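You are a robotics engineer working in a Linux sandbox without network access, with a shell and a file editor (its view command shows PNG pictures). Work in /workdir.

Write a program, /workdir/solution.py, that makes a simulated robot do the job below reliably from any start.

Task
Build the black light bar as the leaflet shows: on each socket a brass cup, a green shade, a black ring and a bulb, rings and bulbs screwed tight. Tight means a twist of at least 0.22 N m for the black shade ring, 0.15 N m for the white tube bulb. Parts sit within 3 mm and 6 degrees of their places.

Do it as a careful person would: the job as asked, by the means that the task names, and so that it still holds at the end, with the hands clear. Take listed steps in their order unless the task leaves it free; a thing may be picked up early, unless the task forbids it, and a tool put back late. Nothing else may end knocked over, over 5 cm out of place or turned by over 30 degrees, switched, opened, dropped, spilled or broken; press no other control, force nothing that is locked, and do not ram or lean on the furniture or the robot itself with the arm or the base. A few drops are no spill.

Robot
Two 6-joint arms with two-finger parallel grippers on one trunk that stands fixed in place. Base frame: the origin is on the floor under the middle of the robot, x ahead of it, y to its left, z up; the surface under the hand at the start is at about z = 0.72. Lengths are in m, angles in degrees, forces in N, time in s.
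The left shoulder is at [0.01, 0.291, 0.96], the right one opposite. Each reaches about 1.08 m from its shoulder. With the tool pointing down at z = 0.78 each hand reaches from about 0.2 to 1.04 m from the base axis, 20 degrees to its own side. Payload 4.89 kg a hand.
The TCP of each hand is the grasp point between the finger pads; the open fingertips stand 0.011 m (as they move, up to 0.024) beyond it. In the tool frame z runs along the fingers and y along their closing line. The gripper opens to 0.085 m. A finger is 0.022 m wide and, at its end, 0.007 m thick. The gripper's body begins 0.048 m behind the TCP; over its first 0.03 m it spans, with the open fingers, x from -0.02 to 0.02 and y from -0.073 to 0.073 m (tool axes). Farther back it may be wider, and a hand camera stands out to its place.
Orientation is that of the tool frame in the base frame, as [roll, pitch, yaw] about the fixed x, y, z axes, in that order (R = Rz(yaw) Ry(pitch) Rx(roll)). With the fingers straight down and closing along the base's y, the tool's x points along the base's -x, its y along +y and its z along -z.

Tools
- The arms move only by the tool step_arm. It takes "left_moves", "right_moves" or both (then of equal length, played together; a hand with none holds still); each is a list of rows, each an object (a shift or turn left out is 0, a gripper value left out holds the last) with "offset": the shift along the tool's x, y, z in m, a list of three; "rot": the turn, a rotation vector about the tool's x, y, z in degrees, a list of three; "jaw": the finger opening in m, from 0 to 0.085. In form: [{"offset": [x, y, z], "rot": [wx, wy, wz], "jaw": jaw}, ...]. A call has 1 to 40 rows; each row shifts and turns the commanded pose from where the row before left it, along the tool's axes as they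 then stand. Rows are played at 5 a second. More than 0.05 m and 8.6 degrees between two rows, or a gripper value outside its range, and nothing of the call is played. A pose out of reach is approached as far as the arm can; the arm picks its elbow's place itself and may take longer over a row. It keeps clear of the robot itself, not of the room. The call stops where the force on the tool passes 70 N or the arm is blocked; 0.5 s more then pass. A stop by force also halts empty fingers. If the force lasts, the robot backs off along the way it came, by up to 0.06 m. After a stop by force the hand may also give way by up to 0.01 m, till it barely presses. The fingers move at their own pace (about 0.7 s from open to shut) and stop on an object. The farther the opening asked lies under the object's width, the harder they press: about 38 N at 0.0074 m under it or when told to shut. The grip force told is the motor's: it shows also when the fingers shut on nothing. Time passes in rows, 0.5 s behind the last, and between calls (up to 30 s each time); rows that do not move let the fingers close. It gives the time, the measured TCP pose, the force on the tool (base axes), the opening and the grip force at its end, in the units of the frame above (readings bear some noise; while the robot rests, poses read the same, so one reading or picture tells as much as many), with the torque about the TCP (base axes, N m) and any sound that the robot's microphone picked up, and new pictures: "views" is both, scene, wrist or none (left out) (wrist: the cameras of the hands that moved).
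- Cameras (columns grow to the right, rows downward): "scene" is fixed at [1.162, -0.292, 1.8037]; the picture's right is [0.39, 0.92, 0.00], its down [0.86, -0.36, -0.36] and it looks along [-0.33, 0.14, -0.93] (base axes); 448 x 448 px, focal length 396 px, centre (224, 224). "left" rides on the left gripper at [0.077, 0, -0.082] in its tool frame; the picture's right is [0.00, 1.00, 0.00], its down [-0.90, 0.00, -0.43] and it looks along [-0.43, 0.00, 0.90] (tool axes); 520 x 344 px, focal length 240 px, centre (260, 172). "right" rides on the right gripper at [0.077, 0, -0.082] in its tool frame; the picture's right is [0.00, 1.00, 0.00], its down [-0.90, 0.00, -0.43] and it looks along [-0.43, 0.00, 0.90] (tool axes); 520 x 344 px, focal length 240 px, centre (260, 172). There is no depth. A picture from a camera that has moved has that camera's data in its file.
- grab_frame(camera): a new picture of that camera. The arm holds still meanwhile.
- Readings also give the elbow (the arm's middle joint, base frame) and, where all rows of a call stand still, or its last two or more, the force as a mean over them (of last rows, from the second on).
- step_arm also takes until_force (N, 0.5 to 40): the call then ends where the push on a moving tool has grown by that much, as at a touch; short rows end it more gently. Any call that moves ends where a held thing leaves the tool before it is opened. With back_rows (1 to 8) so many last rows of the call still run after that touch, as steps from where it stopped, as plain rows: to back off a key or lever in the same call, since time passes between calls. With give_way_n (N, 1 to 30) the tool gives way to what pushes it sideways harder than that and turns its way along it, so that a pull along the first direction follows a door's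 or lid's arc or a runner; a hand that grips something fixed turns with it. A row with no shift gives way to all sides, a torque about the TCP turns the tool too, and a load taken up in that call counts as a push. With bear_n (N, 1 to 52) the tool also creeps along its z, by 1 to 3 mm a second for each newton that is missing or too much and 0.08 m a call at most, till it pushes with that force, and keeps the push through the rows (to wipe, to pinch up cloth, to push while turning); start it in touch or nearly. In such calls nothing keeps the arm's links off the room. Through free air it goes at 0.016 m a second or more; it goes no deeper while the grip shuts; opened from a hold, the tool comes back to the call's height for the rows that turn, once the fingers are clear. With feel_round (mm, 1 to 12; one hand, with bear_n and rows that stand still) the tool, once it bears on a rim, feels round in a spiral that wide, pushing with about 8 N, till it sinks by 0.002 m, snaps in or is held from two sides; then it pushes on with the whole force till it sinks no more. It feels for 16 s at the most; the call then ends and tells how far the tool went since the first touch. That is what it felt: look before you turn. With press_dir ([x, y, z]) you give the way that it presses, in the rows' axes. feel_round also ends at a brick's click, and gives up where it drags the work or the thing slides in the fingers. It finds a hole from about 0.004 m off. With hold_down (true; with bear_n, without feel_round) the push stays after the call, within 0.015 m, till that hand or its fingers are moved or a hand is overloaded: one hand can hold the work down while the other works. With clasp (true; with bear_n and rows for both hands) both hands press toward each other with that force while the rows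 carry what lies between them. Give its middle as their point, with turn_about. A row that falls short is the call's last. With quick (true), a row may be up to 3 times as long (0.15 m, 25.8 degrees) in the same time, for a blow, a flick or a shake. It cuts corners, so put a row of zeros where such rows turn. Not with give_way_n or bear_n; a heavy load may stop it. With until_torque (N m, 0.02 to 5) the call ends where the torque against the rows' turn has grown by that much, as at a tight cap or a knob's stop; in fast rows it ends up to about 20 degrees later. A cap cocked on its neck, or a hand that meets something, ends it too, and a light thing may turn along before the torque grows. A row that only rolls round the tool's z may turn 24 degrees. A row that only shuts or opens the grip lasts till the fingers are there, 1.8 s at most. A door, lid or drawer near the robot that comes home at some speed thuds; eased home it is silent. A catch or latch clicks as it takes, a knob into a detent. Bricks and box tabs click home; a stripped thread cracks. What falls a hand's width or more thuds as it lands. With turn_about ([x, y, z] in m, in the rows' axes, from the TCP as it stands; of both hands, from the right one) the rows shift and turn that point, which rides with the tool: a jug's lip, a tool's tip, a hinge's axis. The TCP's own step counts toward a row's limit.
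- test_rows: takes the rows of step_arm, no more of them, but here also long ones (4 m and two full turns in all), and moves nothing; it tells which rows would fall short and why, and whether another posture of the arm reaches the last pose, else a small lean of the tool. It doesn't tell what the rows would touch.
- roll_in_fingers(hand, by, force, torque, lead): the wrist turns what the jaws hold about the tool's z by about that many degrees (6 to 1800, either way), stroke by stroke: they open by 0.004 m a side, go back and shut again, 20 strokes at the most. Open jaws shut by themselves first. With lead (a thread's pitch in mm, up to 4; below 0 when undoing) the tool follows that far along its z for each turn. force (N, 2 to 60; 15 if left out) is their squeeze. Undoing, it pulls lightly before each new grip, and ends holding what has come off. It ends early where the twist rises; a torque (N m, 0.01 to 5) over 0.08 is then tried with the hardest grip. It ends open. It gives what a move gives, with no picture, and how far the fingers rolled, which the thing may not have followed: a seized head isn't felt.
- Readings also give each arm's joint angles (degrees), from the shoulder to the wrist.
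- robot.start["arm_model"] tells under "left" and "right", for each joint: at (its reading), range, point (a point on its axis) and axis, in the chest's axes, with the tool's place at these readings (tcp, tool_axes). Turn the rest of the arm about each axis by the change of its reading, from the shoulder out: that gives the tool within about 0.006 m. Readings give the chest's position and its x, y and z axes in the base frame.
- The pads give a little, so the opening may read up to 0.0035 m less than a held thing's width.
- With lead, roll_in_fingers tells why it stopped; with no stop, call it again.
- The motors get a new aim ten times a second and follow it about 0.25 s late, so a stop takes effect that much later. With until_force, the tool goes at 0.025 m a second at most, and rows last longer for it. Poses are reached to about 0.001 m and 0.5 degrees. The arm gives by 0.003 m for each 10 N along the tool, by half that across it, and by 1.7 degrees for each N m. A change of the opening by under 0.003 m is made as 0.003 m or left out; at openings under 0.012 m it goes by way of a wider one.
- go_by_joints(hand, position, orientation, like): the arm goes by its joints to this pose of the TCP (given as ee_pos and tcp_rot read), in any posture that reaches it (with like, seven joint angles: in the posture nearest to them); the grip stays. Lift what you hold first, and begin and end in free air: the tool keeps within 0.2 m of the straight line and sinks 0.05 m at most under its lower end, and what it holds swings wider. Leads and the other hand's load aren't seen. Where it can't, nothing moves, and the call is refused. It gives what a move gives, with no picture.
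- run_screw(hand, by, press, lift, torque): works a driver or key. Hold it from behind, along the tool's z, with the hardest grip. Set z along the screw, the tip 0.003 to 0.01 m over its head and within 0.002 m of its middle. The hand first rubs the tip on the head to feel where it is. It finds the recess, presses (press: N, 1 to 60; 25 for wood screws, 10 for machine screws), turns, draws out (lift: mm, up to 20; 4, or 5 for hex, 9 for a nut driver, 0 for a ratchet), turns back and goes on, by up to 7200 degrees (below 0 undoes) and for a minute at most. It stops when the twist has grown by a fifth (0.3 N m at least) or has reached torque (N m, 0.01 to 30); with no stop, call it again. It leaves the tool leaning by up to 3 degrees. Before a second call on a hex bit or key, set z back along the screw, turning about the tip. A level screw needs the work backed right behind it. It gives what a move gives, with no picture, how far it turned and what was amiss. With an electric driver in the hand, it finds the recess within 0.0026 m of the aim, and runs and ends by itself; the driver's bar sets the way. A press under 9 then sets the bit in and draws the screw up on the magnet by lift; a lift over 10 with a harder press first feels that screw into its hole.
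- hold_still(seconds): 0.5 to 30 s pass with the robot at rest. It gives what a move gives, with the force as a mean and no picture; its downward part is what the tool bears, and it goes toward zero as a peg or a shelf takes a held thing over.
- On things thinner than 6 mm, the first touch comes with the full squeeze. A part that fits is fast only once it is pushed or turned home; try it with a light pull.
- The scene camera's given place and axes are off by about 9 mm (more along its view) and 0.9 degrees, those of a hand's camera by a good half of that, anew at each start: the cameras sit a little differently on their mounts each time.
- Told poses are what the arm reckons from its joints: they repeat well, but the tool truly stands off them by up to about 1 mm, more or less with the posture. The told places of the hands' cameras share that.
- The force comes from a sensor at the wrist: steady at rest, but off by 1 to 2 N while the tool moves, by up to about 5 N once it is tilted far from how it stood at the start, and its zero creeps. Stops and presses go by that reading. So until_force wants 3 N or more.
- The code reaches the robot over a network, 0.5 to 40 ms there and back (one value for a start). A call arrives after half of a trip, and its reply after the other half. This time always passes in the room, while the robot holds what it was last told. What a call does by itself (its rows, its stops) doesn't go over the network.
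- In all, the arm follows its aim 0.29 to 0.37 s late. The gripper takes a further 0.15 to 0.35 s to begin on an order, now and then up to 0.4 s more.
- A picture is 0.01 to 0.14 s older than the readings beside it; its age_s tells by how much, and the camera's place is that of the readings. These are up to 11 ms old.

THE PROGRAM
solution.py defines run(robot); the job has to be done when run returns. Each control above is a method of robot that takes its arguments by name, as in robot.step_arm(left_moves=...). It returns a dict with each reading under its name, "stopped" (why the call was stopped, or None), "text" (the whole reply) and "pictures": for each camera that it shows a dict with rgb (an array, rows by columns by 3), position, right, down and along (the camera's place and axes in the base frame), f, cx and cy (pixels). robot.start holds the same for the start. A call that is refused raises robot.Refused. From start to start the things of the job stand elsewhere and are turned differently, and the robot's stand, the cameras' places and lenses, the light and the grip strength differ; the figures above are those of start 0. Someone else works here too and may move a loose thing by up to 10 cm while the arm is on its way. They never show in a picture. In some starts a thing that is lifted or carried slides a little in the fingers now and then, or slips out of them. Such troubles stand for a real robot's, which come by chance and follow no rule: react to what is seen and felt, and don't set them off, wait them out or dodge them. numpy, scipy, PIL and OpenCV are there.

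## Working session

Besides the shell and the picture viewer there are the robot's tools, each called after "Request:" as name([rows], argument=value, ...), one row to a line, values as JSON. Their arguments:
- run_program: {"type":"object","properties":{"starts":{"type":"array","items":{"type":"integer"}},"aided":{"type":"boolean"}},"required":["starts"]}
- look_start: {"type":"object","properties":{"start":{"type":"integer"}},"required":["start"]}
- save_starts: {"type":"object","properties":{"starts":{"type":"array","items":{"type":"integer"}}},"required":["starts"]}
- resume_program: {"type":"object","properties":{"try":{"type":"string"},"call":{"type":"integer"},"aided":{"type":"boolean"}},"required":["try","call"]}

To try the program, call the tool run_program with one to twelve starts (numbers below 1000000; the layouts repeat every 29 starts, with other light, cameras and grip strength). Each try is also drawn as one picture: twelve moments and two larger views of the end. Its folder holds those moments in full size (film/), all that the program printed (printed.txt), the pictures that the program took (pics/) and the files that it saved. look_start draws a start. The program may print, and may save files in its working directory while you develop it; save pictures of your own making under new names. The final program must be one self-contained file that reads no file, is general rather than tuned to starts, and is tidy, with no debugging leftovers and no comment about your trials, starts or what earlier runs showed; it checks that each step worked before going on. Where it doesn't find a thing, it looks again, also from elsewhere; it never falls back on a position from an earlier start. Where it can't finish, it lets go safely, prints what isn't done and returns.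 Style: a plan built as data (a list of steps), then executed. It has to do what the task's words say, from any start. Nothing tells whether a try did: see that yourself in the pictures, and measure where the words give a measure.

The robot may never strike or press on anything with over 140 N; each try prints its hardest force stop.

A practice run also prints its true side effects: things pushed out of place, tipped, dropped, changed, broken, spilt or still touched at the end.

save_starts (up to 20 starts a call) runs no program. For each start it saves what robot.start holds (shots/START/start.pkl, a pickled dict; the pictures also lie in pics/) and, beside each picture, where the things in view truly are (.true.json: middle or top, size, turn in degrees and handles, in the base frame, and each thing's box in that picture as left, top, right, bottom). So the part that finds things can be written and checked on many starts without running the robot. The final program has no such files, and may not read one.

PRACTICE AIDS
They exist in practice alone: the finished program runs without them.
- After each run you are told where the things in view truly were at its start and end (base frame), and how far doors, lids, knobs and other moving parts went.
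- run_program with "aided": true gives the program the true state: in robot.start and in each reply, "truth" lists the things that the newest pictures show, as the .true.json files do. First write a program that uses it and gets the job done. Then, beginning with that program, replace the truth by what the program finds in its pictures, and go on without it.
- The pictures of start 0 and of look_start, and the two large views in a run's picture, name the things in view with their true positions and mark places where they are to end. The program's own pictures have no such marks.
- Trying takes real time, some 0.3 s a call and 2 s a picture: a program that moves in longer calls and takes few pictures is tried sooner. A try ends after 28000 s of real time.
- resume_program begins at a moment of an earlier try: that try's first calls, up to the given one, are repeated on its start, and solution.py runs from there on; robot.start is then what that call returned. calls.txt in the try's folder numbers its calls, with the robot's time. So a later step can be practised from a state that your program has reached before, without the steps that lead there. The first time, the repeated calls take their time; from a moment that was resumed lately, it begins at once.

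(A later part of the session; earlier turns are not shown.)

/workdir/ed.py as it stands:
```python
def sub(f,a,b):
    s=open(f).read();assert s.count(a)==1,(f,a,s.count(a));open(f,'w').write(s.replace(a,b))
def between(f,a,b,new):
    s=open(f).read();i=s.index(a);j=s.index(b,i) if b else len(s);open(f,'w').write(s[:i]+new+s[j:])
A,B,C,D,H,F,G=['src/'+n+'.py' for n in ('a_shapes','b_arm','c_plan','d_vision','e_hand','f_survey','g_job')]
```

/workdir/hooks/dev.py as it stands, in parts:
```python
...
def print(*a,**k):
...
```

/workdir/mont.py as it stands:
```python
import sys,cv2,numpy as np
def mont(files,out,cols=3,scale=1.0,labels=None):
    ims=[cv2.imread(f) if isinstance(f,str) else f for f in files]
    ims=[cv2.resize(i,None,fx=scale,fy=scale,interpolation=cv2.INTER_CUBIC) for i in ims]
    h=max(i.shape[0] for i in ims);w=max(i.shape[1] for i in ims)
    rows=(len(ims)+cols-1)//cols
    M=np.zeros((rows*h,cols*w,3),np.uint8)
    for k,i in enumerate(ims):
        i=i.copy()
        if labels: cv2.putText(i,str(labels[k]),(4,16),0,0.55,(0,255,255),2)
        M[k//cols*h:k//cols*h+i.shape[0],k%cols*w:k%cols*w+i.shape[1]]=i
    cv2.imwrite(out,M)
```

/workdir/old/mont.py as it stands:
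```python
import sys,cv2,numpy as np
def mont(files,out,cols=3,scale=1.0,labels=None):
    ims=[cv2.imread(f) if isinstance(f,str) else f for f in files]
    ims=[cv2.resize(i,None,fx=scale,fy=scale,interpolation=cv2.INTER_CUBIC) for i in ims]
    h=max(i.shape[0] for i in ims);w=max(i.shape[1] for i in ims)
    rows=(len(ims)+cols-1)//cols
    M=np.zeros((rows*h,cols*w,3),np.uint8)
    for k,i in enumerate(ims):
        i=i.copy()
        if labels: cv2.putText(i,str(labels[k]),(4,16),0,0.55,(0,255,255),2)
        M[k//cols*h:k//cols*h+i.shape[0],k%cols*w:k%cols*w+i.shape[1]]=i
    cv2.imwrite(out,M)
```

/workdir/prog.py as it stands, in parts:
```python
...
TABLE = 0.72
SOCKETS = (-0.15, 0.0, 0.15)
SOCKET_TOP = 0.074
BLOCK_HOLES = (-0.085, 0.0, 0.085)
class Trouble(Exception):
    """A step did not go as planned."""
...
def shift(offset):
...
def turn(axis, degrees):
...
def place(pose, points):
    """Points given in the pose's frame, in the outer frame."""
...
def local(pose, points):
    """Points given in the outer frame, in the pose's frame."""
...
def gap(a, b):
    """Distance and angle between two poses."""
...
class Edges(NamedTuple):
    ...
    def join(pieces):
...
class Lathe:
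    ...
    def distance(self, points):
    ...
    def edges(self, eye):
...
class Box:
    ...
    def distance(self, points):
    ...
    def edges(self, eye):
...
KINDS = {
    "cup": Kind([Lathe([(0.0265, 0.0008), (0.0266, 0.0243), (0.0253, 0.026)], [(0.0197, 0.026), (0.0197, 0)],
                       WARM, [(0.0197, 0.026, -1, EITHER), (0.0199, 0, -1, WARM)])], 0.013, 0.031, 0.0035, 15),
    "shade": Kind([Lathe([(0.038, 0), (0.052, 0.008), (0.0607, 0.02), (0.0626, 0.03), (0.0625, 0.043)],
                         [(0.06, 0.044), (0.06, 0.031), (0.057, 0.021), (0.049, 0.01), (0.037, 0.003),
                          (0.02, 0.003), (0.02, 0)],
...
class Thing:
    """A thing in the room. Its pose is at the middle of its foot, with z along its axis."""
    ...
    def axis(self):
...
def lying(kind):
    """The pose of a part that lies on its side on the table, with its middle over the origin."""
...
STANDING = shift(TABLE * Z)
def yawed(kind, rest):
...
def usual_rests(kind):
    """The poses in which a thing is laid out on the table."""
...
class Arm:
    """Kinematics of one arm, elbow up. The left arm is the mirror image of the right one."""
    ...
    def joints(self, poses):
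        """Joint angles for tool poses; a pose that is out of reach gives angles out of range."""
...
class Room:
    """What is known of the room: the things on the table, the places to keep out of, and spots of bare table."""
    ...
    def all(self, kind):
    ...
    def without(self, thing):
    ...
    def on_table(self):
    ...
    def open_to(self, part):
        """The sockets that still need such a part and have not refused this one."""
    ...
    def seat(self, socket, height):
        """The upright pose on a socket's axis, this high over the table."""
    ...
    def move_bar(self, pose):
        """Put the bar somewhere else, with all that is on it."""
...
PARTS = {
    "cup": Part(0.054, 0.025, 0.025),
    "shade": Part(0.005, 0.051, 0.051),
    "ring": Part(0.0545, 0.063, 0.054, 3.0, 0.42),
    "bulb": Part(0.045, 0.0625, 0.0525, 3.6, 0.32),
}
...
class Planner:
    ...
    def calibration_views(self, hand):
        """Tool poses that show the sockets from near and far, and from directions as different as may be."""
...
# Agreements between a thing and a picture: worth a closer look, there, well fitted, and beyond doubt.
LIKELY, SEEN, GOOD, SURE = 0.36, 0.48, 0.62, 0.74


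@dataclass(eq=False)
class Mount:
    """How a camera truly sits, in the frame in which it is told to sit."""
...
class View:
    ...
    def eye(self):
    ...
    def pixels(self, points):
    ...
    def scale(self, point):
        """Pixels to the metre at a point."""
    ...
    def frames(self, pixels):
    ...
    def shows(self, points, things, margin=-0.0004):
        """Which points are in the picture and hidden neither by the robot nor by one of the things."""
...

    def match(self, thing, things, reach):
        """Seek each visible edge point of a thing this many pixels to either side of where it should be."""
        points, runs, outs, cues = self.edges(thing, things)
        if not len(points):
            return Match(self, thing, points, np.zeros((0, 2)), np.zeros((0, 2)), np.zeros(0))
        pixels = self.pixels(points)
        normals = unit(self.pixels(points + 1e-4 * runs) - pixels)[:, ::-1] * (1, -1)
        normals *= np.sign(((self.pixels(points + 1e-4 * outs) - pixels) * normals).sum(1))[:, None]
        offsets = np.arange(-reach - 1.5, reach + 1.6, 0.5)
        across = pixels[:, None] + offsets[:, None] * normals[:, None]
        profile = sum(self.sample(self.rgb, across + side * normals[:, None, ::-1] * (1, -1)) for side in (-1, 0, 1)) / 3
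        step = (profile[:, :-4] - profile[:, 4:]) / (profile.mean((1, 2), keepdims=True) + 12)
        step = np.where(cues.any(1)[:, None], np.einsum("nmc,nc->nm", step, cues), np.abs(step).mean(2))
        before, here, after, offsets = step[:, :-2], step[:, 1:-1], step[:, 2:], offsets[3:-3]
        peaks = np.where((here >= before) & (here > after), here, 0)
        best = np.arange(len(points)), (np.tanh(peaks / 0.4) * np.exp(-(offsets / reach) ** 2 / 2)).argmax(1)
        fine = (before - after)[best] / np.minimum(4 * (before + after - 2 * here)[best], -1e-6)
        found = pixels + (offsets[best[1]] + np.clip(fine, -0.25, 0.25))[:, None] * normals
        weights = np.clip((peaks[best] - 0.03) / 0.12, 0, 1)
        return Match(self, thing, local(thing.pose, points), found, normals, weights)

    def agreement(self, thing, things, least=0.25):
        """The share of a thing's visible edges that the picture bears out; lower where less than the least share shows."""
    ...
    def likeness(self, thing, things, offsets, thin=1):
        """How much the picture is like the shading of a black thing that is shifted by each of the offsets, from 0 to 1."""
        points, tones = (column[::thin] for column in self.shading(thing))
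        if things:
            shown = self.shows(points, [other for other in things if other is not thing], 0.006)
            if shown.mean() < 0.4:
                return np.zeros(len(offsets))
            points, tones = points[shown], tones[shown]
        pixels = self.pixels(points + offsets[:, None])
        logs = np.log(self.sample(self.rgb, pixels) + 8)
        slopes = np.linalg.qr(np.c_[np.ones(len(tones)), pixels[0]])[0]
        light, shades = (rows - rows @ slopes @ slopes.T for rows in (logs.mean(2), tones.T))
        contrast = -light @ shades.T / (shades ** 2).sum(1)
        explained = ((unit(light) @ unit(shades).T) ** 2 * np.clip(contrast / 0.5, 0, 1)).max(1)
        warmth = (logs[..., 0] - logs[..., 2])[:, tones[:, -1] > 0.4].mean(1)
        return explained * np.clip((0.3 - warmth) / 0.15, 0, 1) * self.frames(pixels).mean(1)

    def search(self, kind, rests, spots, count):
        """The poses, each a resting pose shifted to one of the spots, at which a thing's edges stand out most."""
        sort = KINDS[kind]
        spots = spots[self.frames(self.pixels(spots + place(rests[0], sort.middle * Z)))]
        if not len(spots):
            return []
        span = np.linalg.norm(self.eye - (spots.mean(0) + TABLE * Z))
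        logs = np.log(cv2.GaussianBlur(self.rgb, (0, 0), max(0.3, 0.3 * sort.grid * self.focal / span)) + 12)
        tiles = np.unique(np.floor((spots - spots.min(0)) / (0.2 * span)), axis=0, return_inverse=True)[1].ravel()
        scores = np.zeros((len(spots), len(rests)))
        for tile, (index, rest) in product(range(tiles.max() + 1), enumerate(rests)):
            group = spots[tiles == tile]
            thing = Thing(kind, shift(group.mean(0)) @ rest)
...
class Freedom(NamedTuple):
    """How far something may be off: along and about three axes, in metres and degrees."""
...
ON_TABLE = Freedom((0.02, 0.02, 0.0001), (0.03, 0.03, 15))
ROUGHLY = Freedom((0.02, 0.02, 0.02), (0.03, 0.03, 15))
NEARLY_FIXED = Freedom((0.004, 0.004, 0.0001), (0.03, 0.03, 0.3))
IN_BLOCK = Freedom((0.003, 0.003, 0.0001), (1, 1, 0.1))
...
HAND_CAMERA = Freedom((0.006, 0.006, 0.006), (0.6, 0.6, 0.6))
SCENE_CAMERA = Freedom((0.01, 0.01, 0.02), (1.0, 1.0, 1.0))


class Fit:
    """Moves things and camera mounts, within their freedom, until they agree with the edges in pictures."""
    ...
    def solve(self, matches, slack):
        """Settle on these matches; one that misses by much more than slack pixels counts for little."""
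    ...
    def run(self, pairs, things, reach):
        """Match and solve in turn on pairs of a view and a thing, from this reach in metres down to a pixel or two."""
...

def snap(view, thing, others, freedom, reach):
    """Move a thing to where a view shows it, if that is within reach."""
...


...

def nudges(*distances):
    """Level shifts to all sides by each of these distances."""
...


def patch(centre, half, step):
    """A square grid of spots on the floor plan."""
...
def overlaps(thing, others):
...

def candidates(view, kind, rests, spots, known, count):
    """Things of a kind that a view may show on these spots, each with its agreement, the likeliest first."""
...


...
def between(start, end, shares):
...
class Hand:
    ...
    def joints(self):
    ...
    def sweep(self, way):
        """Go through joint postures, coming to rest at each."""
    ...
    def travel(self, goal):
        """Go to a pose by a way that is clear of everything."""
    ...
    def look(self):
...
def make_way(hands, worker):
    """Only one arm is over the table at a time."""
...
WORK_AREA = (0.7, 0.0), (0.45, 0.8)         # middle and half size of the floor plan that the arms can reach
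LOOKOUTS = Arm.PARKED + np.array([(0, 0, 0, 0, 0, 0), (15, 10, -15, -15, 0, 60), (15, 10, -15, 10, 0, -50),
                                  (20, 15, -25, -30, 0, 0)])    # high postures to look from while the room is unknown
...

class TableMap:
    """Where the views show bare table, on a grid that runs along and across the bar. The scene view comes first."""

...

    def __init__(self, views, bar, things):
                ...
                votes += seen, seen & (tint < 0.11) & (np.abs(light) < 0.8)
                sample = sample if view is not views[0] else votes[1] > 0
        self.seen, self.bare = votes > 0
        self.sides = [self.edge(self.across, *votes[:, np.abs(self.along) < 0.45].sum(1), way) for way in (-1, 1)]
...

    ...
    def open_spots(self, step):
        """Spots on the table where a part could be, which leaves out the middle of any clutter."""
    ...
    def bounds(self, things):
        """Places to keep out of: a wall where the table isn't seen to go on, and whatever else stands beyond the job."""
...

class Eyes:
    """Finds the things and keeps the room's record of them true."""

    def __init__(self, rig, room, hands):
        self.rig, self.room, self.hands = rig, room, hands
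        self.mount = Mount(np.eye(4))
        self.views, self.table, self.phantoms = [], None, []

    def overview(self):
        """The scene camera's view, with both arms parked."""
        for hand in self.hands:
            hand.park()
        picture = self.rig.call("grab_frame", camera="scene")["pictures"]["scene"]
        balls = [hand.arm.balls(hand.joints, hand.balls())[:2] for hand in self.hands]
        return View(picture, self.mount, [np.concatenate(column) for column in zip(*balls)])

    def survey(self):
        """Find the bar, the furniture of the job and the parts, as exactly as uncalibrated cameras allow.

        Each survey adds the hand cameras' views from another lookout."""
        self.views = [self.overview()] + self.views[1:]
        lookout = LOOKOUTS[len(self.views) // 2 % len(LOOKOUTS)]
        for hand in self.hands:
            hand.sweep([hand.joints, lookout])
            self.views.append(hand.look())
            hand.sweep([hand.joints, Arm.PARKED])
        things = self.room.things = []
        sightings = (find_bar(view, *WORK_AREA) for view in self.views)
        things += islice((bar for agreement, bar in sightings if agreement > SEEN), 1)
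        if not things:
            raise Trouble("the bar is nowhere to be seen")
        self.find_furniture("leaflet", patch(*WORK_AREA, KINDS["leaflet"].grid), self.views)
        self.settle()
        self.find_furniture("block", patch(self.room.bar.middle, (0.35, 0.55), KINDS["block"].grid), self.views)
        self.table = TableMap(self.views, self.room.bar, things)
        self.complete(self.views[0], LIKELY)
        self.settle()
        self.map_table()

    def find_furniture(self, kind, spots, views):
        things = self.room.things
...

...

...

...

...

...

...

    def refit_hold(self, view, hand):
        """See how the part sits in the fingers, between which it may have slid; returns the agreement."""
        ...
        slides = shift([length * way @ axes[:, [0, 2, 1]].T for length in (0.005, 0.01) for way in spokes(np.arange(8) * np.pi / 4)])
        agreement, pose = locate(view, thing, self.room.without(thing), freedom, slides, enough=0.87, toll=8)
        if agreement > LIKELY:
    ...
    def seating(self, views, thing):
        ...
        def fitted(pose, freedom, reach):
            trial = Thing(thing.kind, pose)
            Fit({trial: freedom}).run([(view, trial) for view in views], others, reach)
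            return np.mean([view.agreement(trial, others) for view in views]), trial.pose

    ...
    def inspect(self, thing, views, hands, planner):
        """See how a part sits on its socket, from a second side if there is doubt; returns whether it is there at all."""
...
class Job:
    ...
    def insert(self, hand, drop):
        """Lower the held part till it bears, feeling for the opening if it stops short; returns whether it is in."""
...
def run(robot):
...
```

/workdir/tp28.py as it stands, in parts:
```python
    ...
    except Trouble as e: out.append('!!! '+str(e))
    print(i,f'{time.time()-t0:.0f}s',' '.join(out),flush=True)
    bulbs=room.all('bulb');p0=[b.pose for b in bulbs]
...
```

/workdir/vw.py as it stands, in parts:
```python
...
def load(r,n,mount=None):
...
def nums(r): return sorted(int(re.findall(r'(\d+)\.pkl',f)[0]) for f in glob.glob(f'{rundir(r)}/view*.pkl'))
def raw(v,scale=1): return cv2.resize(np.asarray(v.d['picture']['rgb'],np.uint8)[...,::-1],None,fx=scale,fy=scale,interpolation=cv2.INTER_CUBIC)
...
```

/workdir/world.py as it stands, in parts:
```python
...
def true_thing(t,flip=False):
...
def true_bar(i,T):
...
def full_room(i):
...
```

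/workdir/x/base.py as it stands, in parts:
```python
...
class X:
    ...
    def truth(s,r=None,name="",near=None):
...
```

View /workdir/v/a.png

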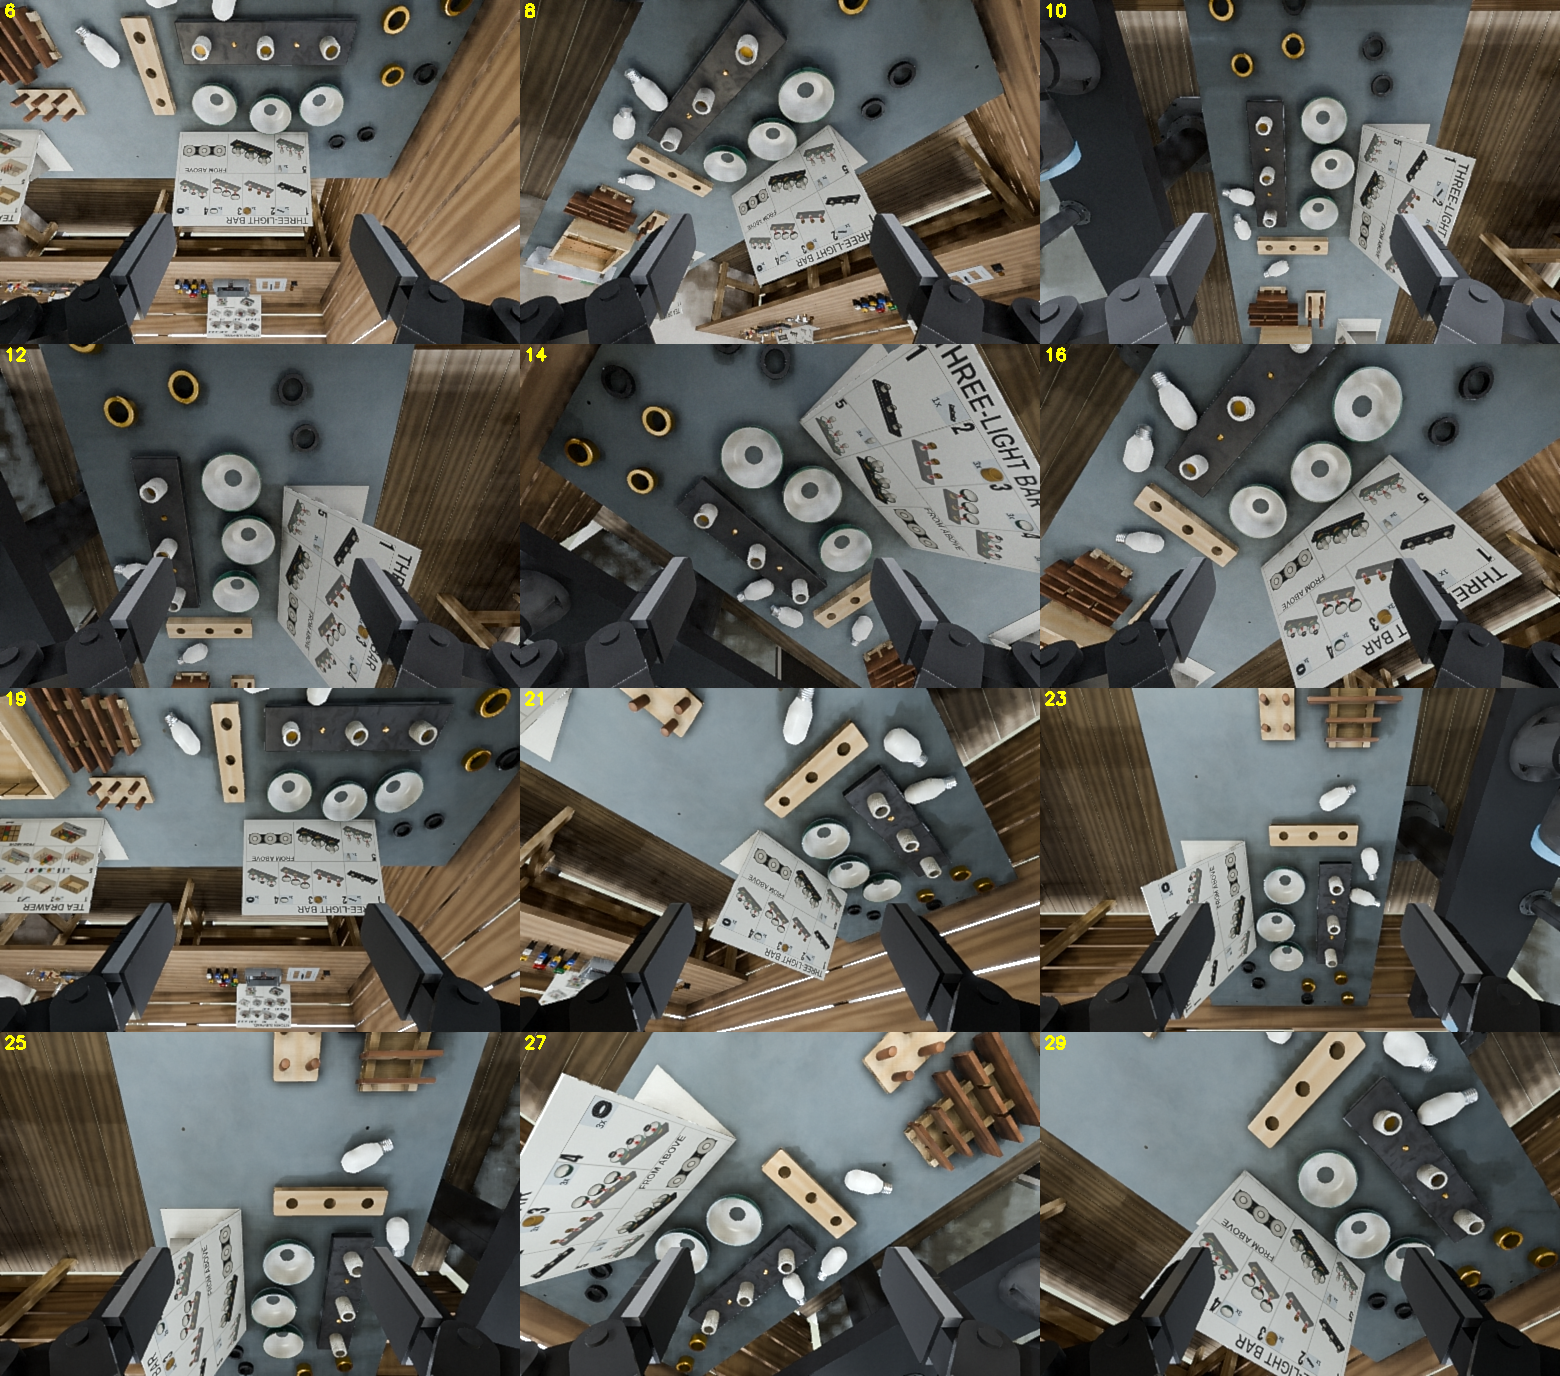

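```bash
cd /workdir && cp -r src src_v4 && cat > /tmp/e1.py <<'EOF'
from ed import *
sub(D,'''    def match(self, thing, things, reach):''','''    def share(self, thing, things):
        """The share of a thing's edges that the picture has in it."""
        return len(self.edges(thing, things).points) / len(thing.edges(self.eye).points)

    def match(self, thing, things, reach):''')
sub(D,'''        if things:
            shown = self.shows(points, [other for other in things if other is not thing], 0.006)
            if shown.mean() < 0.4:
                return np.zeros(len(offsets))
            points, tones = points[shown], tones[shown]
''','''        if things:
            shown = self.shows(points, [other for other in things if other is not thing], 0.006)
            if shown.mean() < 0.4 or not (tones[shown, -1] > 0.4).any():
                return np.zeros(len(offsets))
            points, tones = points[shown], tones[shown]
''')
sub(D,'''        spots = spots[self.frames(self.pixels(spots + place(rests[0], sort.middle * Z)))]
''','''        middles = spots + place(rests[0], sort.middle * Z)
        spots = spots[self.shows(middles, []) & (local(self.pose, middles)[:, 2] < SIGHT)]
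''')
sub(D,'''LIKELY, SEEN, GOOD, SURE = 0.36, 0.48, 0.62, 0.74
''','''LIKELY, SEEN, GOOD, SURE = 0.36, 0.48, 0.62, 0.74
SIGHT = 0.95    # the depth up to which things are sought in a picture
''')
sub(D,'''SCENE_CAMERA = Freedom((0.01, 0.01, 0.02), (1.0, 1.0, 1.0))
''','')
between(D,'def snap(view,','def nudges(','''def witnesses(views, thing, others):
    """The few views that show the most of a thing, and show it largest."""
    worth = {view: view.share(thing, others) ** 2 * view.scale(thing.middle) for view in views}
    return [view for view in sorted(views, key=worth.get, reverse=True)[:3] if worth[view] >= 0.4 * max(worth.values())]


def accord(views, thing, others, least=0.25):
    return np.mean([view.agreement(thing, others, least) for view in views])


def snap(views, thing, others, freedom, reach):
    """Move a thing to where the views show it, if that is within reach."""
    if thing.dim:
        for step in (reach / 2, reach / 6, reach / 18):
            offsets = patch((0, 0), 2 * step, step)
            likeness = sum(view.likeness(thing, others, offsets) for view in views)
            thing.pose = shift(offsets[likeness.argmax()] * (likeness.max() > 0)) @ thing.pose
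    if not thing.dim or thing.axis[2] < 0.8 or views[0].scale(thing.middle) > 600:
        Fit({thing: freedom}).run([(view, thing) for view in views], others, reach / 3 if thing.dim else reach)


def locate(views, thing, others, freedom, motions, least=0.25, enough=GOOD, toll=0):
    """Fit a thing from where it should be and, till it fits well enough, from after each of these motions.

    Returns the best agreement, less a toll for each metre moved, and its pose; the thing itself stays as it is."""
    best, views = (0.0, thing.pose), witnesses(views, thing, others)
    for motion in [np.eye(4), *motions]:
        if best[0] < enough:
            trial = Thing(thing.kind, motion @ thing.pose)
            snap(views, trial, others, freedom, 0.004)
            merit = accord(views, trial, others, least) - toll * gap(thing.pose, trial.pose)[0]
            best = max(best, (merit, trial.pose), key=lambda pair: pair[0])
    return best


''')
between(D,'def candidates(',None,'''def candidates(views, kind, rests, spots, known, count):
    """Things of a kind that the views may show on these spots, each with its agreement, the likeliest first."""
    found = []
    for pose in (pose for view in views for pose in view.search(kind, rests, spots, count)):
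        thing = Thing(kind, pose)
        if not any(agreement > GOOD and np.linalg.norm(other.middle - thing.middle) < 0.02 for agreement, other in found):
            best = witnesses(views, thing, known)
            snap(best, thing, known, ON_TABLE, 1.5 * KINDS[kind].grid)
            if not overlaps(thing, known):
                found.append((accord(best, thing, known, 0.6), thing))
    return sorted(found, key=lambda pair: -pair[0])
''')
EOF
python3 /tmp/e1.py && cat build.py && cat > /tmp/tb.py <<'EOF'
import sys,time
sys.path.insert(0,'/workdir')
from vw import *
import prog
def find_bar(view, centre, half):
    spots = patch(centre, half, KINDS["socket"].grid)
    sockets = [thing.pose[:3, 3] for _, thing in candidates([view], "socket", [STANDING], spots, [], 14)]
    found = []
    for a, b in combinations(sockets, 2):
        steps = np.linalg.norm(b - a) / (SOCKETS[1] - SOCKETS[0])
        for middle in [(a + b) / 2] if abs(steps - 2) < 0.15 else [a, b] if abs(steps - 1) < 0.08 else []:
            bar = Thing("bar", shift(middle) @ turn(Z, np.degrees(np.arctan2(*(b - a)[1::-1]))))
            Fit({bar: ROUGHLY}).run([(view, bar)], [], 0.006)
            found.append((view.agreement(bar, [], 0.8), bar))
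    return max(found, key=lambda pair: pair[0], default=(0.0, None))
for s in sys.argv[1:]:
    r='36_'+s;T=truth(int(s)%29);c,yaw=true_bar(int(s)%29,T);t0=time.time();out=[]
    for n in nums(r):
        v=load(r,n);a,b=find_bar(v,(0.7,0),(.45,.8))
        out.append(f'{a:.2f}'+('' if b is None else f'/{np.linalg.norm(b.middle[:2]-c)*1000:.0f}'))
    print(s,' '.join(o.ljust(8) for o in out),f'{time.time()-t0:.0f}s',flush=True)
EOF
python3 build.py hooks/dev.py; export OMP_NUM_THREADS=1; (python3 /tmp/tb.py 156 164 222 128 143 64 > o1.txt &  python3 /tmp/tb.py 100 103 105 107 110 112 > o2.txt; wait); cat o1.txt o2.txt
```

```text
import glob,sys
src=''.join(open(f).read() for f in sorted(glob.glob('/workdir/src/*.py')))
open('/workdir/prog.py','w').write(src)
if len(sys.argv)>1:
    open('/workdir/solution.py','w').write(src+''.join('\n\n'+open(f).read() for f in sys.argv[1:] if f!='final'))
156 0.76/7   0.79/4   0.71/4   0.66/3   0.73/3   0.71/5   0.94/11  0.89/8   0.88/10  0.61/152 0.91/11  0.94/9   31s
164 0.89/13  0.90/13  0.83/12  0.85/10  0.88/10  0.74/10  0.84/7   0.80/7   0.79/7   0.76/10  0.81/5   0.86/7   28s
222 0.86/10  0.85/9   0.80/5   0.79/4   0.84/3   0.76/4   0.88/8   0.86/7   0.81/10  0.81/5   0.84/9   0.91/7   29s
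128 0.88/6   0.88/7   0.82/8   0.82/8   0.84/8   0.74/6   0.88/4   0.82/5   0.81/6   0.81/8   0.86/8   0.90/6   35s
143 0.73/6   0.73/8   0.66/9   0.70/8   0.66/9   0.67/6   0.83/10  0.81/10  0.79/10  0.68/154 0.82/7   0.87/8   34s
64 0.89/6   0.91/3   0.81/5   0.83/5   0.86/4   0.77/3   0.90/16  0.84/15  0.82/12  0.78/13  0.85/10  0.88/11  33s
100 0.75/4   0.75/5   0.75/4   0.74/7   0.80/5   0.76/3   0.75/5   0.77/4   0.76/4   0.79/3   0.74/3   0.81/3   34s
103 0.78/11  0.77/8   0.82/6   0.82/5   0.83/5   0.82/8   0.81/5   0.80/5   0.82/3   0.86/4   0.86/5   0.85/4   32s
105 0.85/5   0.84/5   0.86/5   0.88/3   0.92/4   0.89/3   0.80/7   0.83/7   0.83/8   0.86/6   0.88/6   0.88/5   29s
107 0.84/10  0.83/9   0.58/10  0.83/8   0.93/8   0.88/8   0.68/13  0.73/11  0.63/9   0.71/9   0.76/10  0.73/11  31s
110 0.83/3   0.83/6   0.83/3   0.83/2   0.84/2   0.88/1   0.72/9   0.73/6   0.74/6   0.76/6   0.78/5   0.80/5   35s
112 0.83/9   0.84/6   0.82/4   0.85/3   0.88/2   0.90/6   0.86/4   0.89/6   0.92/5   0.93/4   0.93/5   0.95/4   29s
```

```bash
cd /workdir && cat > /tmp/e2.py <<'EOF'
from ed import *
between(F,'LOOKOUTS = ','class TableMap:','''# Where the right hand looks from, higher than anything on the table: its place, yaw and pitch. The left one mirrors it.
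LOOKOUTS = (((0.4, -0.1, 1.32), 0, -20), ((0.6, -0.35, 1.32), 90, 0), ((0.72, -0.25, 1.18), 135, 0), ((0.62, -0.14, 1.18), 45, 0))


def find_bar(view, centre, half):
    """The bar is where three sockets stand in a row. Returns its agreement and the bar as it appears."""
    spots = patch(centre, half, KINDS["socket"].grid)
    sockets = [thing.pose[:3, 3] for _, thing in candidates([view], "socket", [STANDING], spots, [], 14)]
    found = []
    for a, b in combinations(sockets, 2):
        steps = np.linalg.norm(b - a) / (SOCKETS[1] - SOCKETS[0])
        for middle in [(a + b) / 2] if abs(steps - 2) < 0.15 else [a, b] if abs(steps - 1) < 0.08 else []:
            bar = Thing("bar", shift(middle) @ turn(Z, np.degrees(np.arctan2(*(b - a)[1::-1]))))
            Fit({bar: ROUGHLY}).run([(view, bar)], [], 0.006)
            found.append((view.agreement(bar, [], 0.8), bar))
    return max(found, key=lambda pair: pair[0], default=(0.0, None))


def bar_sightings(views, centre, half):
    """The views that show the bar at about the same place, each with the bar as it appears there."""
    def near(bar):
        return [(view, other) for view, other in seen if np.linalg.norm((other.middle - bar.middle)[:2]) < 0.05]

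    found = [(view, *find_bar(view, centre, half)) for view in views]
    seen = [(view, bar) for view, agreement, bar in found if agreement > SEEN]
    return max((near(bar) for _, bar in seen), key=len, default=[])


def like_bar(apparent, bar):
    """The pose of an apparent bar, turned end for end if it runs against the known one."""
    return apparent.pose @ turn(Z, 180 * (apparent.pose[:3, 0] @ bar.pose[:3, 0] < 0))


def on_table_top(pose):
    return shift(pose[:3, 3] * (1, 1, 0)) @ STANDING @ turn(Z, np.degrees(np.arctan2(*pose[1::-1, 0])))


def find_more(views, kind, rests, spots, known, count):
    """Up to count things of a kind that the views show and that are not known yet, each with its agreement."""
    for thing in known:
        spots = spots[thing.distance(spots + place(rests[0], KINDS[kind].middle * Z)) > 0.008]
    found = candidates(views, kind, rests, spots, known, count + 4)
    if kind == "bulb":
        for block, hole in product([thing for thing in known if thing.kind == "block"], BLOCK_HOLES):
            bulb = Thing(kind, block.pose @ shift((hole, 0, 0.004)))
            best = witnesses(views, bulb, known)
            snap(best, bulb, known, IN_BLOCK, 0.005)
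            if not overlaps(bulb, known):
                found.append((accord(best, bulb, known, 0.6), bulb))
    kept = []
    for agreement, thing in sorted(found, key=lambda pair: -pair[0]):
        if len(kept) < count and not overlaps(thing, [other for _, other in kept]):
            kept.append((agreement, thing))
    return kept


''')
sub(F,''' on a grid that runs along and across the bar. The scene view comes first."""''',''' on a grid that runs along and across the bar."""''')
sub(F,'''                sample = sample if view is not views[0] else votes[1] > 0
''','')
between(F,'class Eyes:','    def refit_hold(','''class Eyes:
    """Finds the things and keeps the room's record of them true."""

    def __init__(self, rig, room, hands):
        self.rig, self.room, self.hands = rig, room, hands
        self.views, self.sightings, self.phantoms = [], [], []
        self.table, self.tours = None, 0

    def tour(self):
        """Take views of the whole table from the lookouts, turned a little differently each time."""
        self.views, aside = [], (0, -12, 8)[self.tours % 3]
        self.tours += 1
        for hand in self.hands:
            make_way(self.hands, None)
            for spot, yaw, pitch in LOOKOUTS:
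                tool = shift(spot * hand.arm.mirror) @ turn(Z, (yaw + aside) * hand.arm.mirror[1]) @ turn(Y, 180 + pitch)
                hand.sweep([hand.joints, hand.arm.joints(tool)])
                self.views.append(hand.look())
            hand.sweep([hand.joints, Arm.PARKED])

    def survey(self):
        """Find the bar, the leaflet, the bulb block and the edges of the table in the views of the tour."""
        seen = bar_sightings(self.views, *WORK_AREA)
        if len(seen) < 3:
            raise Trouble("the bar is nowhere to be seen")
        self.room.things, self.sightings = [Thing("bar", on_table_top(seen[0][1].pose))], []
        self.align(seen)
        self.find_furniture("leaflet", patch(self.room.bar.middle, 0.48, KINDS["leaflet"].grid))
        self.find_furniture("block", patch(self.room.bar.middle, 0.5, KINDS["block"].grid))
        self.map_table()

    def align(self, seen):
        """Fit the bar and the cameras' mounts to these further sightings of the bar and to the earlier ones."""
        bar = self.room.bar
        self.sightings += [view.match(Thing("bar", like_bar(apparent, bar)), [], 2)._replace(thing=bar) for view, apparent in seen]
        for hand in self.hands:
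            hand.mount.pose = np.eye(4)
        fit = Fit({bar: ON_TABLE._replace(shifts=(1, 1, 1e-4)), **{hand.mount: HAND_CAMERA for hand in self.hands}})
        for slack in (30, 5, 1):
            fit.solve(self.sightings, slack)
        fit.run([(match.view, bar) for match in self.sightings], [], 0.003)
        if np.median([match.view.agreement(bar, []) for match in self.sightings]) < SEEN:
            raise Trouble("the views of the sockets don't agree")

    def find_furniture(self, kind, spots):
        """Find the one thing of this kind anew; if the views don't show it, it is taken to be where it last was."""
        others = [thing for thing in self.room.things if thing.kind != kind]
        for agreement, thing in find_more(self.views, kind, usual_rests(kind), spots, others, 1):
            if agreement > SEEN:
                self.room.things = others + [thing]
        if not self.room.all(kind):
            raise Trouble(f"the {kind} is nowhere to be seen")

    def map_table(self):
        self.table = TableMap(self.views, self.room.bar, self.room.things)
        self.room.bounds = self.table.bounds(self.room.things)
        self.room.spots = self.table.spots(0.02, 0.075)

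    def calibrate(self, planner):
        """Learn exactly how the hand cameras sit by looking at the sockets from close by and from several sides."""
        seen = []
        for hand in self.hands:
            views = [self.look_from(hand, tool) for tool in planner.calibration_views(hand)]
            close = bar_sightings(views, self.room.bar.middle, 0.23)
            if len(close) < 4 or np.linalg.norm((close[0][1].middle - self.room.bar.middle)[:2]) > 0.05:
                raise Trouble(f"the {hand.side} camera saw too little of the sockets")
            seen += close
        self.align(seen)
        self.room.doubt = 0.0

    def missing(self):
        return [kind for kind in ("shade", "bulb", "cup", "ring") if len(self.room.all(kind)) < len(SOCKETS)]

    def complete(self, views, least, fallen=False, near=None):
        """Add the missing parts that these views show; only a look from near by may overrule an earlier one."""
        things = self.room.things
        for kind in self.missing():
            spots = self.table.open_spots(KINDS[kind].grid)
            if near is not None:
                spots = spots[np.linalg.norm(spots[:, :2] - near[:2], axis=1) < 0.2]
            count = len(SOCKETS) - len(self.room.all(kind)) + len(self.phantoms)
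            found = find_more(views, kind, usual_rests(kind), spots, things, count)
            if fallen and kind in ("cup", "ring"):
                found += find_more(views, kind, yawed(kind, lying(kind))[:180 // KINDS[kind].turn_step], spots, things, count)
            for agreement, thing in sorted(found, key=lambda pair: -pair[0]):
                fooled = near is None and any(np.linalg.norm(thing.middle - spot) < 0.02 for spot in self.phantoms)
                if agreement > least and kind in self.missing() and not fooled and not overlaps(thing, things):
                    things.append(thing)

    def refit(self, views, thing, least):
        """Bring a thing on the table to where the views show it, if that is near where it was; returns whether it is."""
        in_block = thing.kind == "bulb" and thing.axis[2] > 0.8
        freedom = IN_BLOCK._replace(shifts=(0.01, 0.01, 1e-4)) if in_block else ON_TABLE
        agreement, pose = locate(views, thing, self.room.without(thing), freedom, nudges(0.006, 0.012))
        if agreement > least:
            thing.pose = pose
        thing.proven |= agreement > GOOD
        return agreement > least

    def in_sight(self, views, thing):
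        return any(view.share(thing, self.room.things) > 0.5 for view in views)

    def look_from(self, hand, tool):
        make_way(self.hands, hand)
        hand.travel(tool)
        return hand.look()

    def look_round(self, view, target):
        """Refit a part and its neighbours from a close view; those that have gone are sought near by."""
        things = self.room.things
        if target.socket is not None:
            self.refit_bar([view])
        near = [thing for thing in self.room.on_table() + self.room.all("block")
                if thing is target or thing.distance(target.middle) < 0.1 and self.in_sight([view], thing)]
        for thing in near:
            if not self.refit([view], thing, SEEN if thing is target else 0.2) and thing.kind in PARTS:
                things.remove(thing)
                self.complete([view], GOOD, near=target.middle)
                if thing.kind in self.missing() and thing is target:
                    self.phantoms.append(thing.middle)
                    raise Trouble(f"a {thing.kind} is not where it was thought to be")
                if thing.kind in self.missing():
                    things.append(thing)

    def take_stock(self, planner):
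        """Bring the record up to date with the views of the tour; what they show poorly or not at all is looked at closely."""
        views = self.views
        if self.refit_bar(views) < LIKELY:
            self.seek_bar(views)
        for thing in self.room.all("leaflet") + self.room.all("block"):
            if not self.refit(views, thing, SEEN):
                self.find_furniture(thing.kind, patch(thing.middle, 0.15, KINDS[thing.kind].grid))
        for thing in self.room.on_table():
            if self.in_sight(views, thing) and not self.refit(views, thing, LIKELY):
                self.room.things.remove(thing)
        self.complete(views, SEEN + 0.1)
        self.complete(views, SEEN + 0.1, fallen=True)
        self.seek_on_sockets(planner)
        self.seek(planner)
        self.complete(views, LIKELY, fallen=True)
        if self.missing():
            raise Trouble(f"a {self.missing()[0]} is nowhere to be seen")
        for thing in self.room.on_table():
            if thing in self.room.things and not thing.proven and not (self.refit(views, thing, GOOD) and thing.proven):
                vantage = planner.vantage(self.hands, thing.middle, 0.25)
                if not vantage:
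                    self.room.things.remove(thing)
                    self.phantoms.append(thing.middle)
                    raise Trouble(f"what looks like a {thing.kind} lies out of reach")
                self.look_round(self.look_from(*vantage), thing)

    def seek(self, planner):
        for spot in sorted(self.table.spots(0.2, 0.1), key=lambda spot: np.linalg.norm(spot - self.room.bar.middle)):
            vantage = self.missing() and planner.vantage(self.hands, spot + TABLE * Z)
            if vantage:
                self.complete([self.look_from(*vantage)], SEEN + 0.1, fallen=True, near=spot)

    def seek_on_sockets(self, planner):
        for kind in self.missing():
            for socket in self.room.open_to(Thing(kind, STANDING)):
                thing = Thing(kind, self.room.seat(socket, SOCKET_TOP), socket=socket)
                if kind in self.missing():
                    self.room.things.append(thing)
                    if not self.inspect(thing, [], self.hands, planner):
                        self.room.things.remove(thing)

    def seek_bar(self, views):
        """Find the bar anew after it has been shifted; returns whether the views show it."""
        seen = bar_sightings(views, self.room.bar.middle, 0.3)
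        if seen:
            self.room.move_bar(on_table_top(like_bar(seen[0][1], self.room.bar)))
        return self.refit_bar(views) > LIKELY

    def refit_bar(self, views):
        """Bring the bar, with what is on it, to where the views show it; returns the agreement."""
        bar = self.room.bar
        agreement, pose = locate(views, bar, self.room.without(bar), NEARLY_FIXED, nudges(0.005), 0.05)
        if agreement > LIKELY:
            self.room.move_bar(pose)
        return agreement

''')
sub(F,'locate(view, thing, self.room.without(thing), freedom, slides','locate([view], thing, self.room.without(thing), freedom, slides')
sub(F,'''            Fit({trial: freedom}).run([(view, trial) for view in views], others, reach)
            return np.mean([view.agreement(trial, others) for view in views]), trial.pose''','''            Fit({trial: freedom}).run([(view, trial) for view in views], others, reach)
            return accord(views, trial, others), trial.pose''')
EOF
python3 /tmp/e2.py && python3 build.py hooks/dev.py && cat > tsv.py <<'EOF'
# offline test of the survey on run 036 lookout data
import sys,time
from vw import *
class FH: pass
def setup(s,pick=(0,2,4,5)):
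    r='36_'+s;L=int(s)%29;tr=full_room(L);ns=nums(r)
    room=Room(tr.arms);hands=[]
    for a in tr.arms: h=FH();h.mount=Mount(np.eye(4));h.arm=a;h.side=a.side;hands.append(h)
    e=Eyes(None,room,hands);e.views=[load(r,ns[6*k+i],hands[k].mount) for k in (0,1) for i in pick]
    T={}
    for n in ns:
        for t in load(r,n).d['truth']: T[(t['name'],tuple(t['centre']))]=t
    things=[x for x in (true_thing(t) for t in T.values()) if x]
    return e,things,tr
def err(t,things):
    c=[x for x in things if x.kind==t.kind]
    return min([np.linalg.norm(x.middle-t.middle)*1000 for x in c],default=-1)
if __name__=='__main__':
  for s in sys.argv[1:]:
    e,things,tr=setup(s);t0=time.time();e.survey();t1=time.time()
    room=e.room;print(s,'layout',int(s)%29,'sightings',len(e.sightings),'bar',(room.bar.middle-tr.bar.middle)*1000,'table',np.round(e.table.sides,2),np.round(e.table.ends,2),[(round(float(b.pose[1,3]),2),float(b.half[2])) for b in room.bounds],f'{t1-t0:.0f}s')
    e.complete(e.views,SEEN+0.1);t2=time.time()
    print('   ',' '.join(f'{t.kind}:{accord(witnesses(e.views,t,room.without(t)),t,room.without(t),.6):.2f}/{err(t,things):.0f}' for t in room.things if t.kind!='bar'),'MISSING',e.missing(),f'{t2-t1:.0f}s')
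    e.map_table();print('    table',np.round(e.table.sides,2),np.round(e.table.ends,2),[(round(float(b.pose[1,3]),2),float(b.half[2])) for b in room.bounds],flush=True)
EOF
export OMP_NUM_THREADS=1; (python3 tsv.py 156 164 222 128 143 64 > o1.txt 2>&1 &  python3 tsv.py 100 103 105 107 110 112 > o2.txt 2>&1; wait); cat o1.txt o2.txt
```

```text
Still running in the background as job /tmp/bash_jobs.1000/8504004be633 (pid 7489).
```

```bash
cd /workdir && cat o1.txt o2.txt
```

```text
156 layout 11 sightings 8 bar [ 0.1608  0.7841 -0.0115] table [-0.5   0.18] [-0.8   0.48] [(-0.9, 0.1), (-1.07, 0.3), (1.13, 2.0), (0.9, 0.1), (1.07, 0.3)] 68s
    leaflet:0.87/-1 block:0.72/1 shade:0.71/1 shade:0.68/1 shade:0.67/1 bulb:0.81/2 bulb:0.78/2 bulb:0.75/2 cup:0.68/1 cup:0.64/1 cup:0.62/1 ring:0.74/1 ring:0.72/2 ring:0.71/2 MISSING [] 44s
    table [-0.5   0.18] [-0.8   0.48] [(-0.9, 0.1), (-1.07, 0.3), (1.13, 2.0)]
164 layout 19 sightings 8 bar [ 0.0654 -0.3289  0.0046] table [-0.5   0.18] [-0.8   0.48] [(-0.91, 0.1), (-1.08, 0.3), (1.13, 2.0), (0.89, 0.1), (1.06, 0.3)] 69s
    leaflet:0.89/-1 block:0.74/1 shade:0.72/1 shade:0.69/0 shade:0.68/1 bulb:0.81/2 bulb:0.71/1 bulb:0.71/2 cup:0.83/1 cup:0.80/0 cup:0.79/1 ring:0.84/0 ring:0.83/2 ring:0.81/0 MISSING [] 47s
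    table [-0.5   0.18] [-0.8   0.48] [(-0.91, 0.1), (-1.08, 0.3), (1.13, 2.0)]
222 layout 19 sightings 8 bar [-0.1353  0.6664 -0.0159] table [-0.5   0.18] [-0.8   0.48] [(-0.9, 0.1), (-1.07, 0.3), (1.13, 2.0), (0.9, 0.1), (1.07, 0.3)] 69s
    leaflet:0.89/-1 block:0.81/1 shade:0.71/1 shade:0.70/1 shade:0.69/1 bulb:0.78/1 bulb:0.72/2 bulb:0.71/2 cup:0.76/1 cup:0.76/0 cup:0.77/1 ring:0.84/1 ring:0.81/1 ring:0.79/0 MISSING [] 48s
    table [-0.5   0.18] [-0.8   0.48] [(-0.9, 0.1), (-1.07, 0.3), (1.13, 2.0)]
128 layout 12 sightings 8 bar [-0.861  -0.1682 -0.0052] table [-0.5   0.18] [-0.8   0.48] [(-0.91, 0.1), (-1.08, 0.3), (1.13, 2.0), (0.75, 0.1), (0.92, 0.3)] 75s
    leaflet:0.88/-1 block:0.86/0 shade:0.73/1 shade:0.71/1 shade:0.71/2 bulb:0.85/1 bulb:0.79/1 bulb:0.79/0 cup:0.81/2 cup:0.78/2 cup:0.77/3 ring:0.79/2 ring:0.77/2 ring:0.75/3 MISSING [] 52s
    table [-0.5   0.18] [-0.8   0.48] [(-0.91, 0.1), (-1.08, 0.3), (1.13, 2.0)]
100 layout 13 sightings 8 bar [0.3326 1.1812 0.0009] table [-0.7  0.5] [-0.48  0.8 ] [(-1.23, 2.0), (-0.8, 0.1), (-0.97, 0.3), (0.81, 0.1), (0.98, 0.3)] 65s
    leaflet:0.86/0 block:0.81/-1 shade:0.70/1 shade:0.69/2 shade:0.67/0 bulb:0.78/1 bulb:0.76/1 bulb:0.75/2 cup:0.74/3 cup:0.72/2 cup:0.72/3 ring:0.83/1 ring:0.76/2 ring:0.62/6 MISSING [] 54s
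    table [-0.7  0.5] [-0.48  0.8 ] [(-1.23, 2.0), (0.81, 0.1), (0.98, 0.3)]
103 layout 16 sightings 8 bar [0.351  0.4355 0.0107] table [-0.5  0.7] [-0.8   0.48] [(0.8, 0.1), (0.97, 0.3), (-1.13, 2.0), (-0.69, 0.1), (-0.86, 0.3)] 72s
    leaflet:0.78/3 block:0.79/1 shade:0.71/1 shade:0.70/1 shade:0.65/1 bulb:0.77/1 bulb:0.75/2 bulb:0.73/2 cup:0.77/1 cup:0.74/1 cup:0.72/0 ring:0.80/1 ring:0.74/1 ring:0.76/2 MISSING [] 58s
    table [-0.5  0.7] [-0.8   0.48] [(0.88, 0.1), (1.05, 0.3), (-1.13, 2.0)]
105 layout 18 sightings 8 bar [-0.1949 -0.9331 -0.0085] table [-0.5  0.7] [-0.8   0.48] [(0.85, 0.1), (1.02, 0.3), (-1.18, 2.0), (-0.82, 0.1), (-0.99, 0.3)] 67s
    leaflet:0.85/3 block:0.91/3 shade:0.74/2 shade:0.73/1 shade:0.67/1 bulb:0.81/3 bulb:0.80/4 bulb:0.70/2 cup:0.82/4 cup:0.74/2 cup:0.79/2 ring:0.87/1 ring:0.75/4 ring:0.47/7 MISSING [] 55s
    table [-0.5  0.7] [-0.8   0.48] [(0.85, 0.1), (1.02, 0.3), (-1.18, 2.0)]
107 layout 20 sightings 8 bar [-0.2926 -0.7245  0.003 ] table [-0.5  0.7] [-0.8   0.48] [(0.9, 0.1), (1.07, 0.3), (-1.13, 2.0), (-0.74, 0.1), (-0.91, 0.3)] 71s
    leaflet:0.70/1 block:0.81/2 shade:0.75/2 shade:0.67/1 shade:0.67/1 bulb:0.81/2 bulb:0.80/2 bulb:0.69/2 cup:0.74/1 cup:0.66/2 cup:0.65/2 ring:0.79/1 ring:0.78/1 ring:0.74/2 MISSING [] 55s
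    table [-0.5  0.7] [-0.8   0.48] [(0.9, 0.1), (1.07, 0.3), (-1.13, 2.0)]
```

```bash
cd /workdir && sleep 150; tail -n 6 o1.txt o2.txt | grep -v '^    table' ; python3 -c "
from vw import *
r='36_105';ns=nums(r)
mont([raw(load(r,ns[6*k+i])) for k in (0,1) for i in (0,2,4,5)],'v/a.png',3)
"
```

```text
==> o1.txt <==
143 layout 27 sightings 8 bar [0.0231 0.1082 0.0116] table [-0.18  0.5 ] [-0.48  0.8 ] [(1.13, 2.0), (0.69, 0.1), (0.86, 0.3), (-0.9, 0.1), (-1.07, 0.3)] 73s
    leaflet:0.86/-1 block:0.64/1 shade:0.68/0 shade:0.67/1 shade:0.64/0 bulb:0.85/1 bulb:0.78/1 bulb:0.76/1 cup:0.72/1 cup:0.69/2 cup:0.67/1 ring:0.80/1 ring:0.75/1 ring:0.70/2 MISSING [] 45s
64 layout 6 sightings 8 bar [-0.6299 -0.1135 -0.0462] table [-0.5   0.18] [-0.8   0.48] [(-0.91, 0.1), (-1.08, 0.3), (1.13, 2.0), (0.87, 0.1), (1.04, 0.3)] 72s
    leaflet:0.74/-1 block:0.79/2 shade:0.70/2 shade:0.67/1 shade:0.66/1 bulb:0.83/2 bulb:0.82/1 bulb:0.66/3 cup:0.78/2 cup:0.71/2 cup:0.68/3 ring:0.77/3 ring:0.76/2 ring:0.73/2 MISSING [] 48s

==> o2.txt <==
107 layout 20 sightings 8 bar [-0.2926 -0.7245  0.003 ] table [-0.5  0.7] [-0.8   0.48] [(0.9, 0.1), (1.07, 0.3), (-1.13, 2.0), (-0.74, 0.1), (-0.91, 0.3)] 71s
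    leaflet:0.70/1 block:0.81/2 shade:0.75/2 shade:0.67/1 shade:0.67/1 bulb:0.81/2 bulb:0.80/2 bulb:0.69/2 cup:0.74/1 cup:0.66/2 cup:0.65/2 ring:0.79/1 ring:0.78/1 ring:0.74/2 MISSING [] 55s
110 layout 23 sightings 8 bar [-0.3255 -0.3609  0.0007] table [-0.5  0.7] [-0.78  0.48] [(0.88, 0.1), (1.05, 0.3), (-1.13, 2.0), (-0.78, 0.1), (-0.95, 0.3)] 75s
    leaflet:0.85/1 block:0.75/0 shade:0.68/1 shade:0.66/1 shade:0.61/1 bulb:0.83/1 bulb:0.74/1 bulb:0.70/0 cup:0.73/1 cup:0.66/1 cup:0.65/2 ring:0.79/1 ring:0.79/1 MISSING ['ring'] 59s
```

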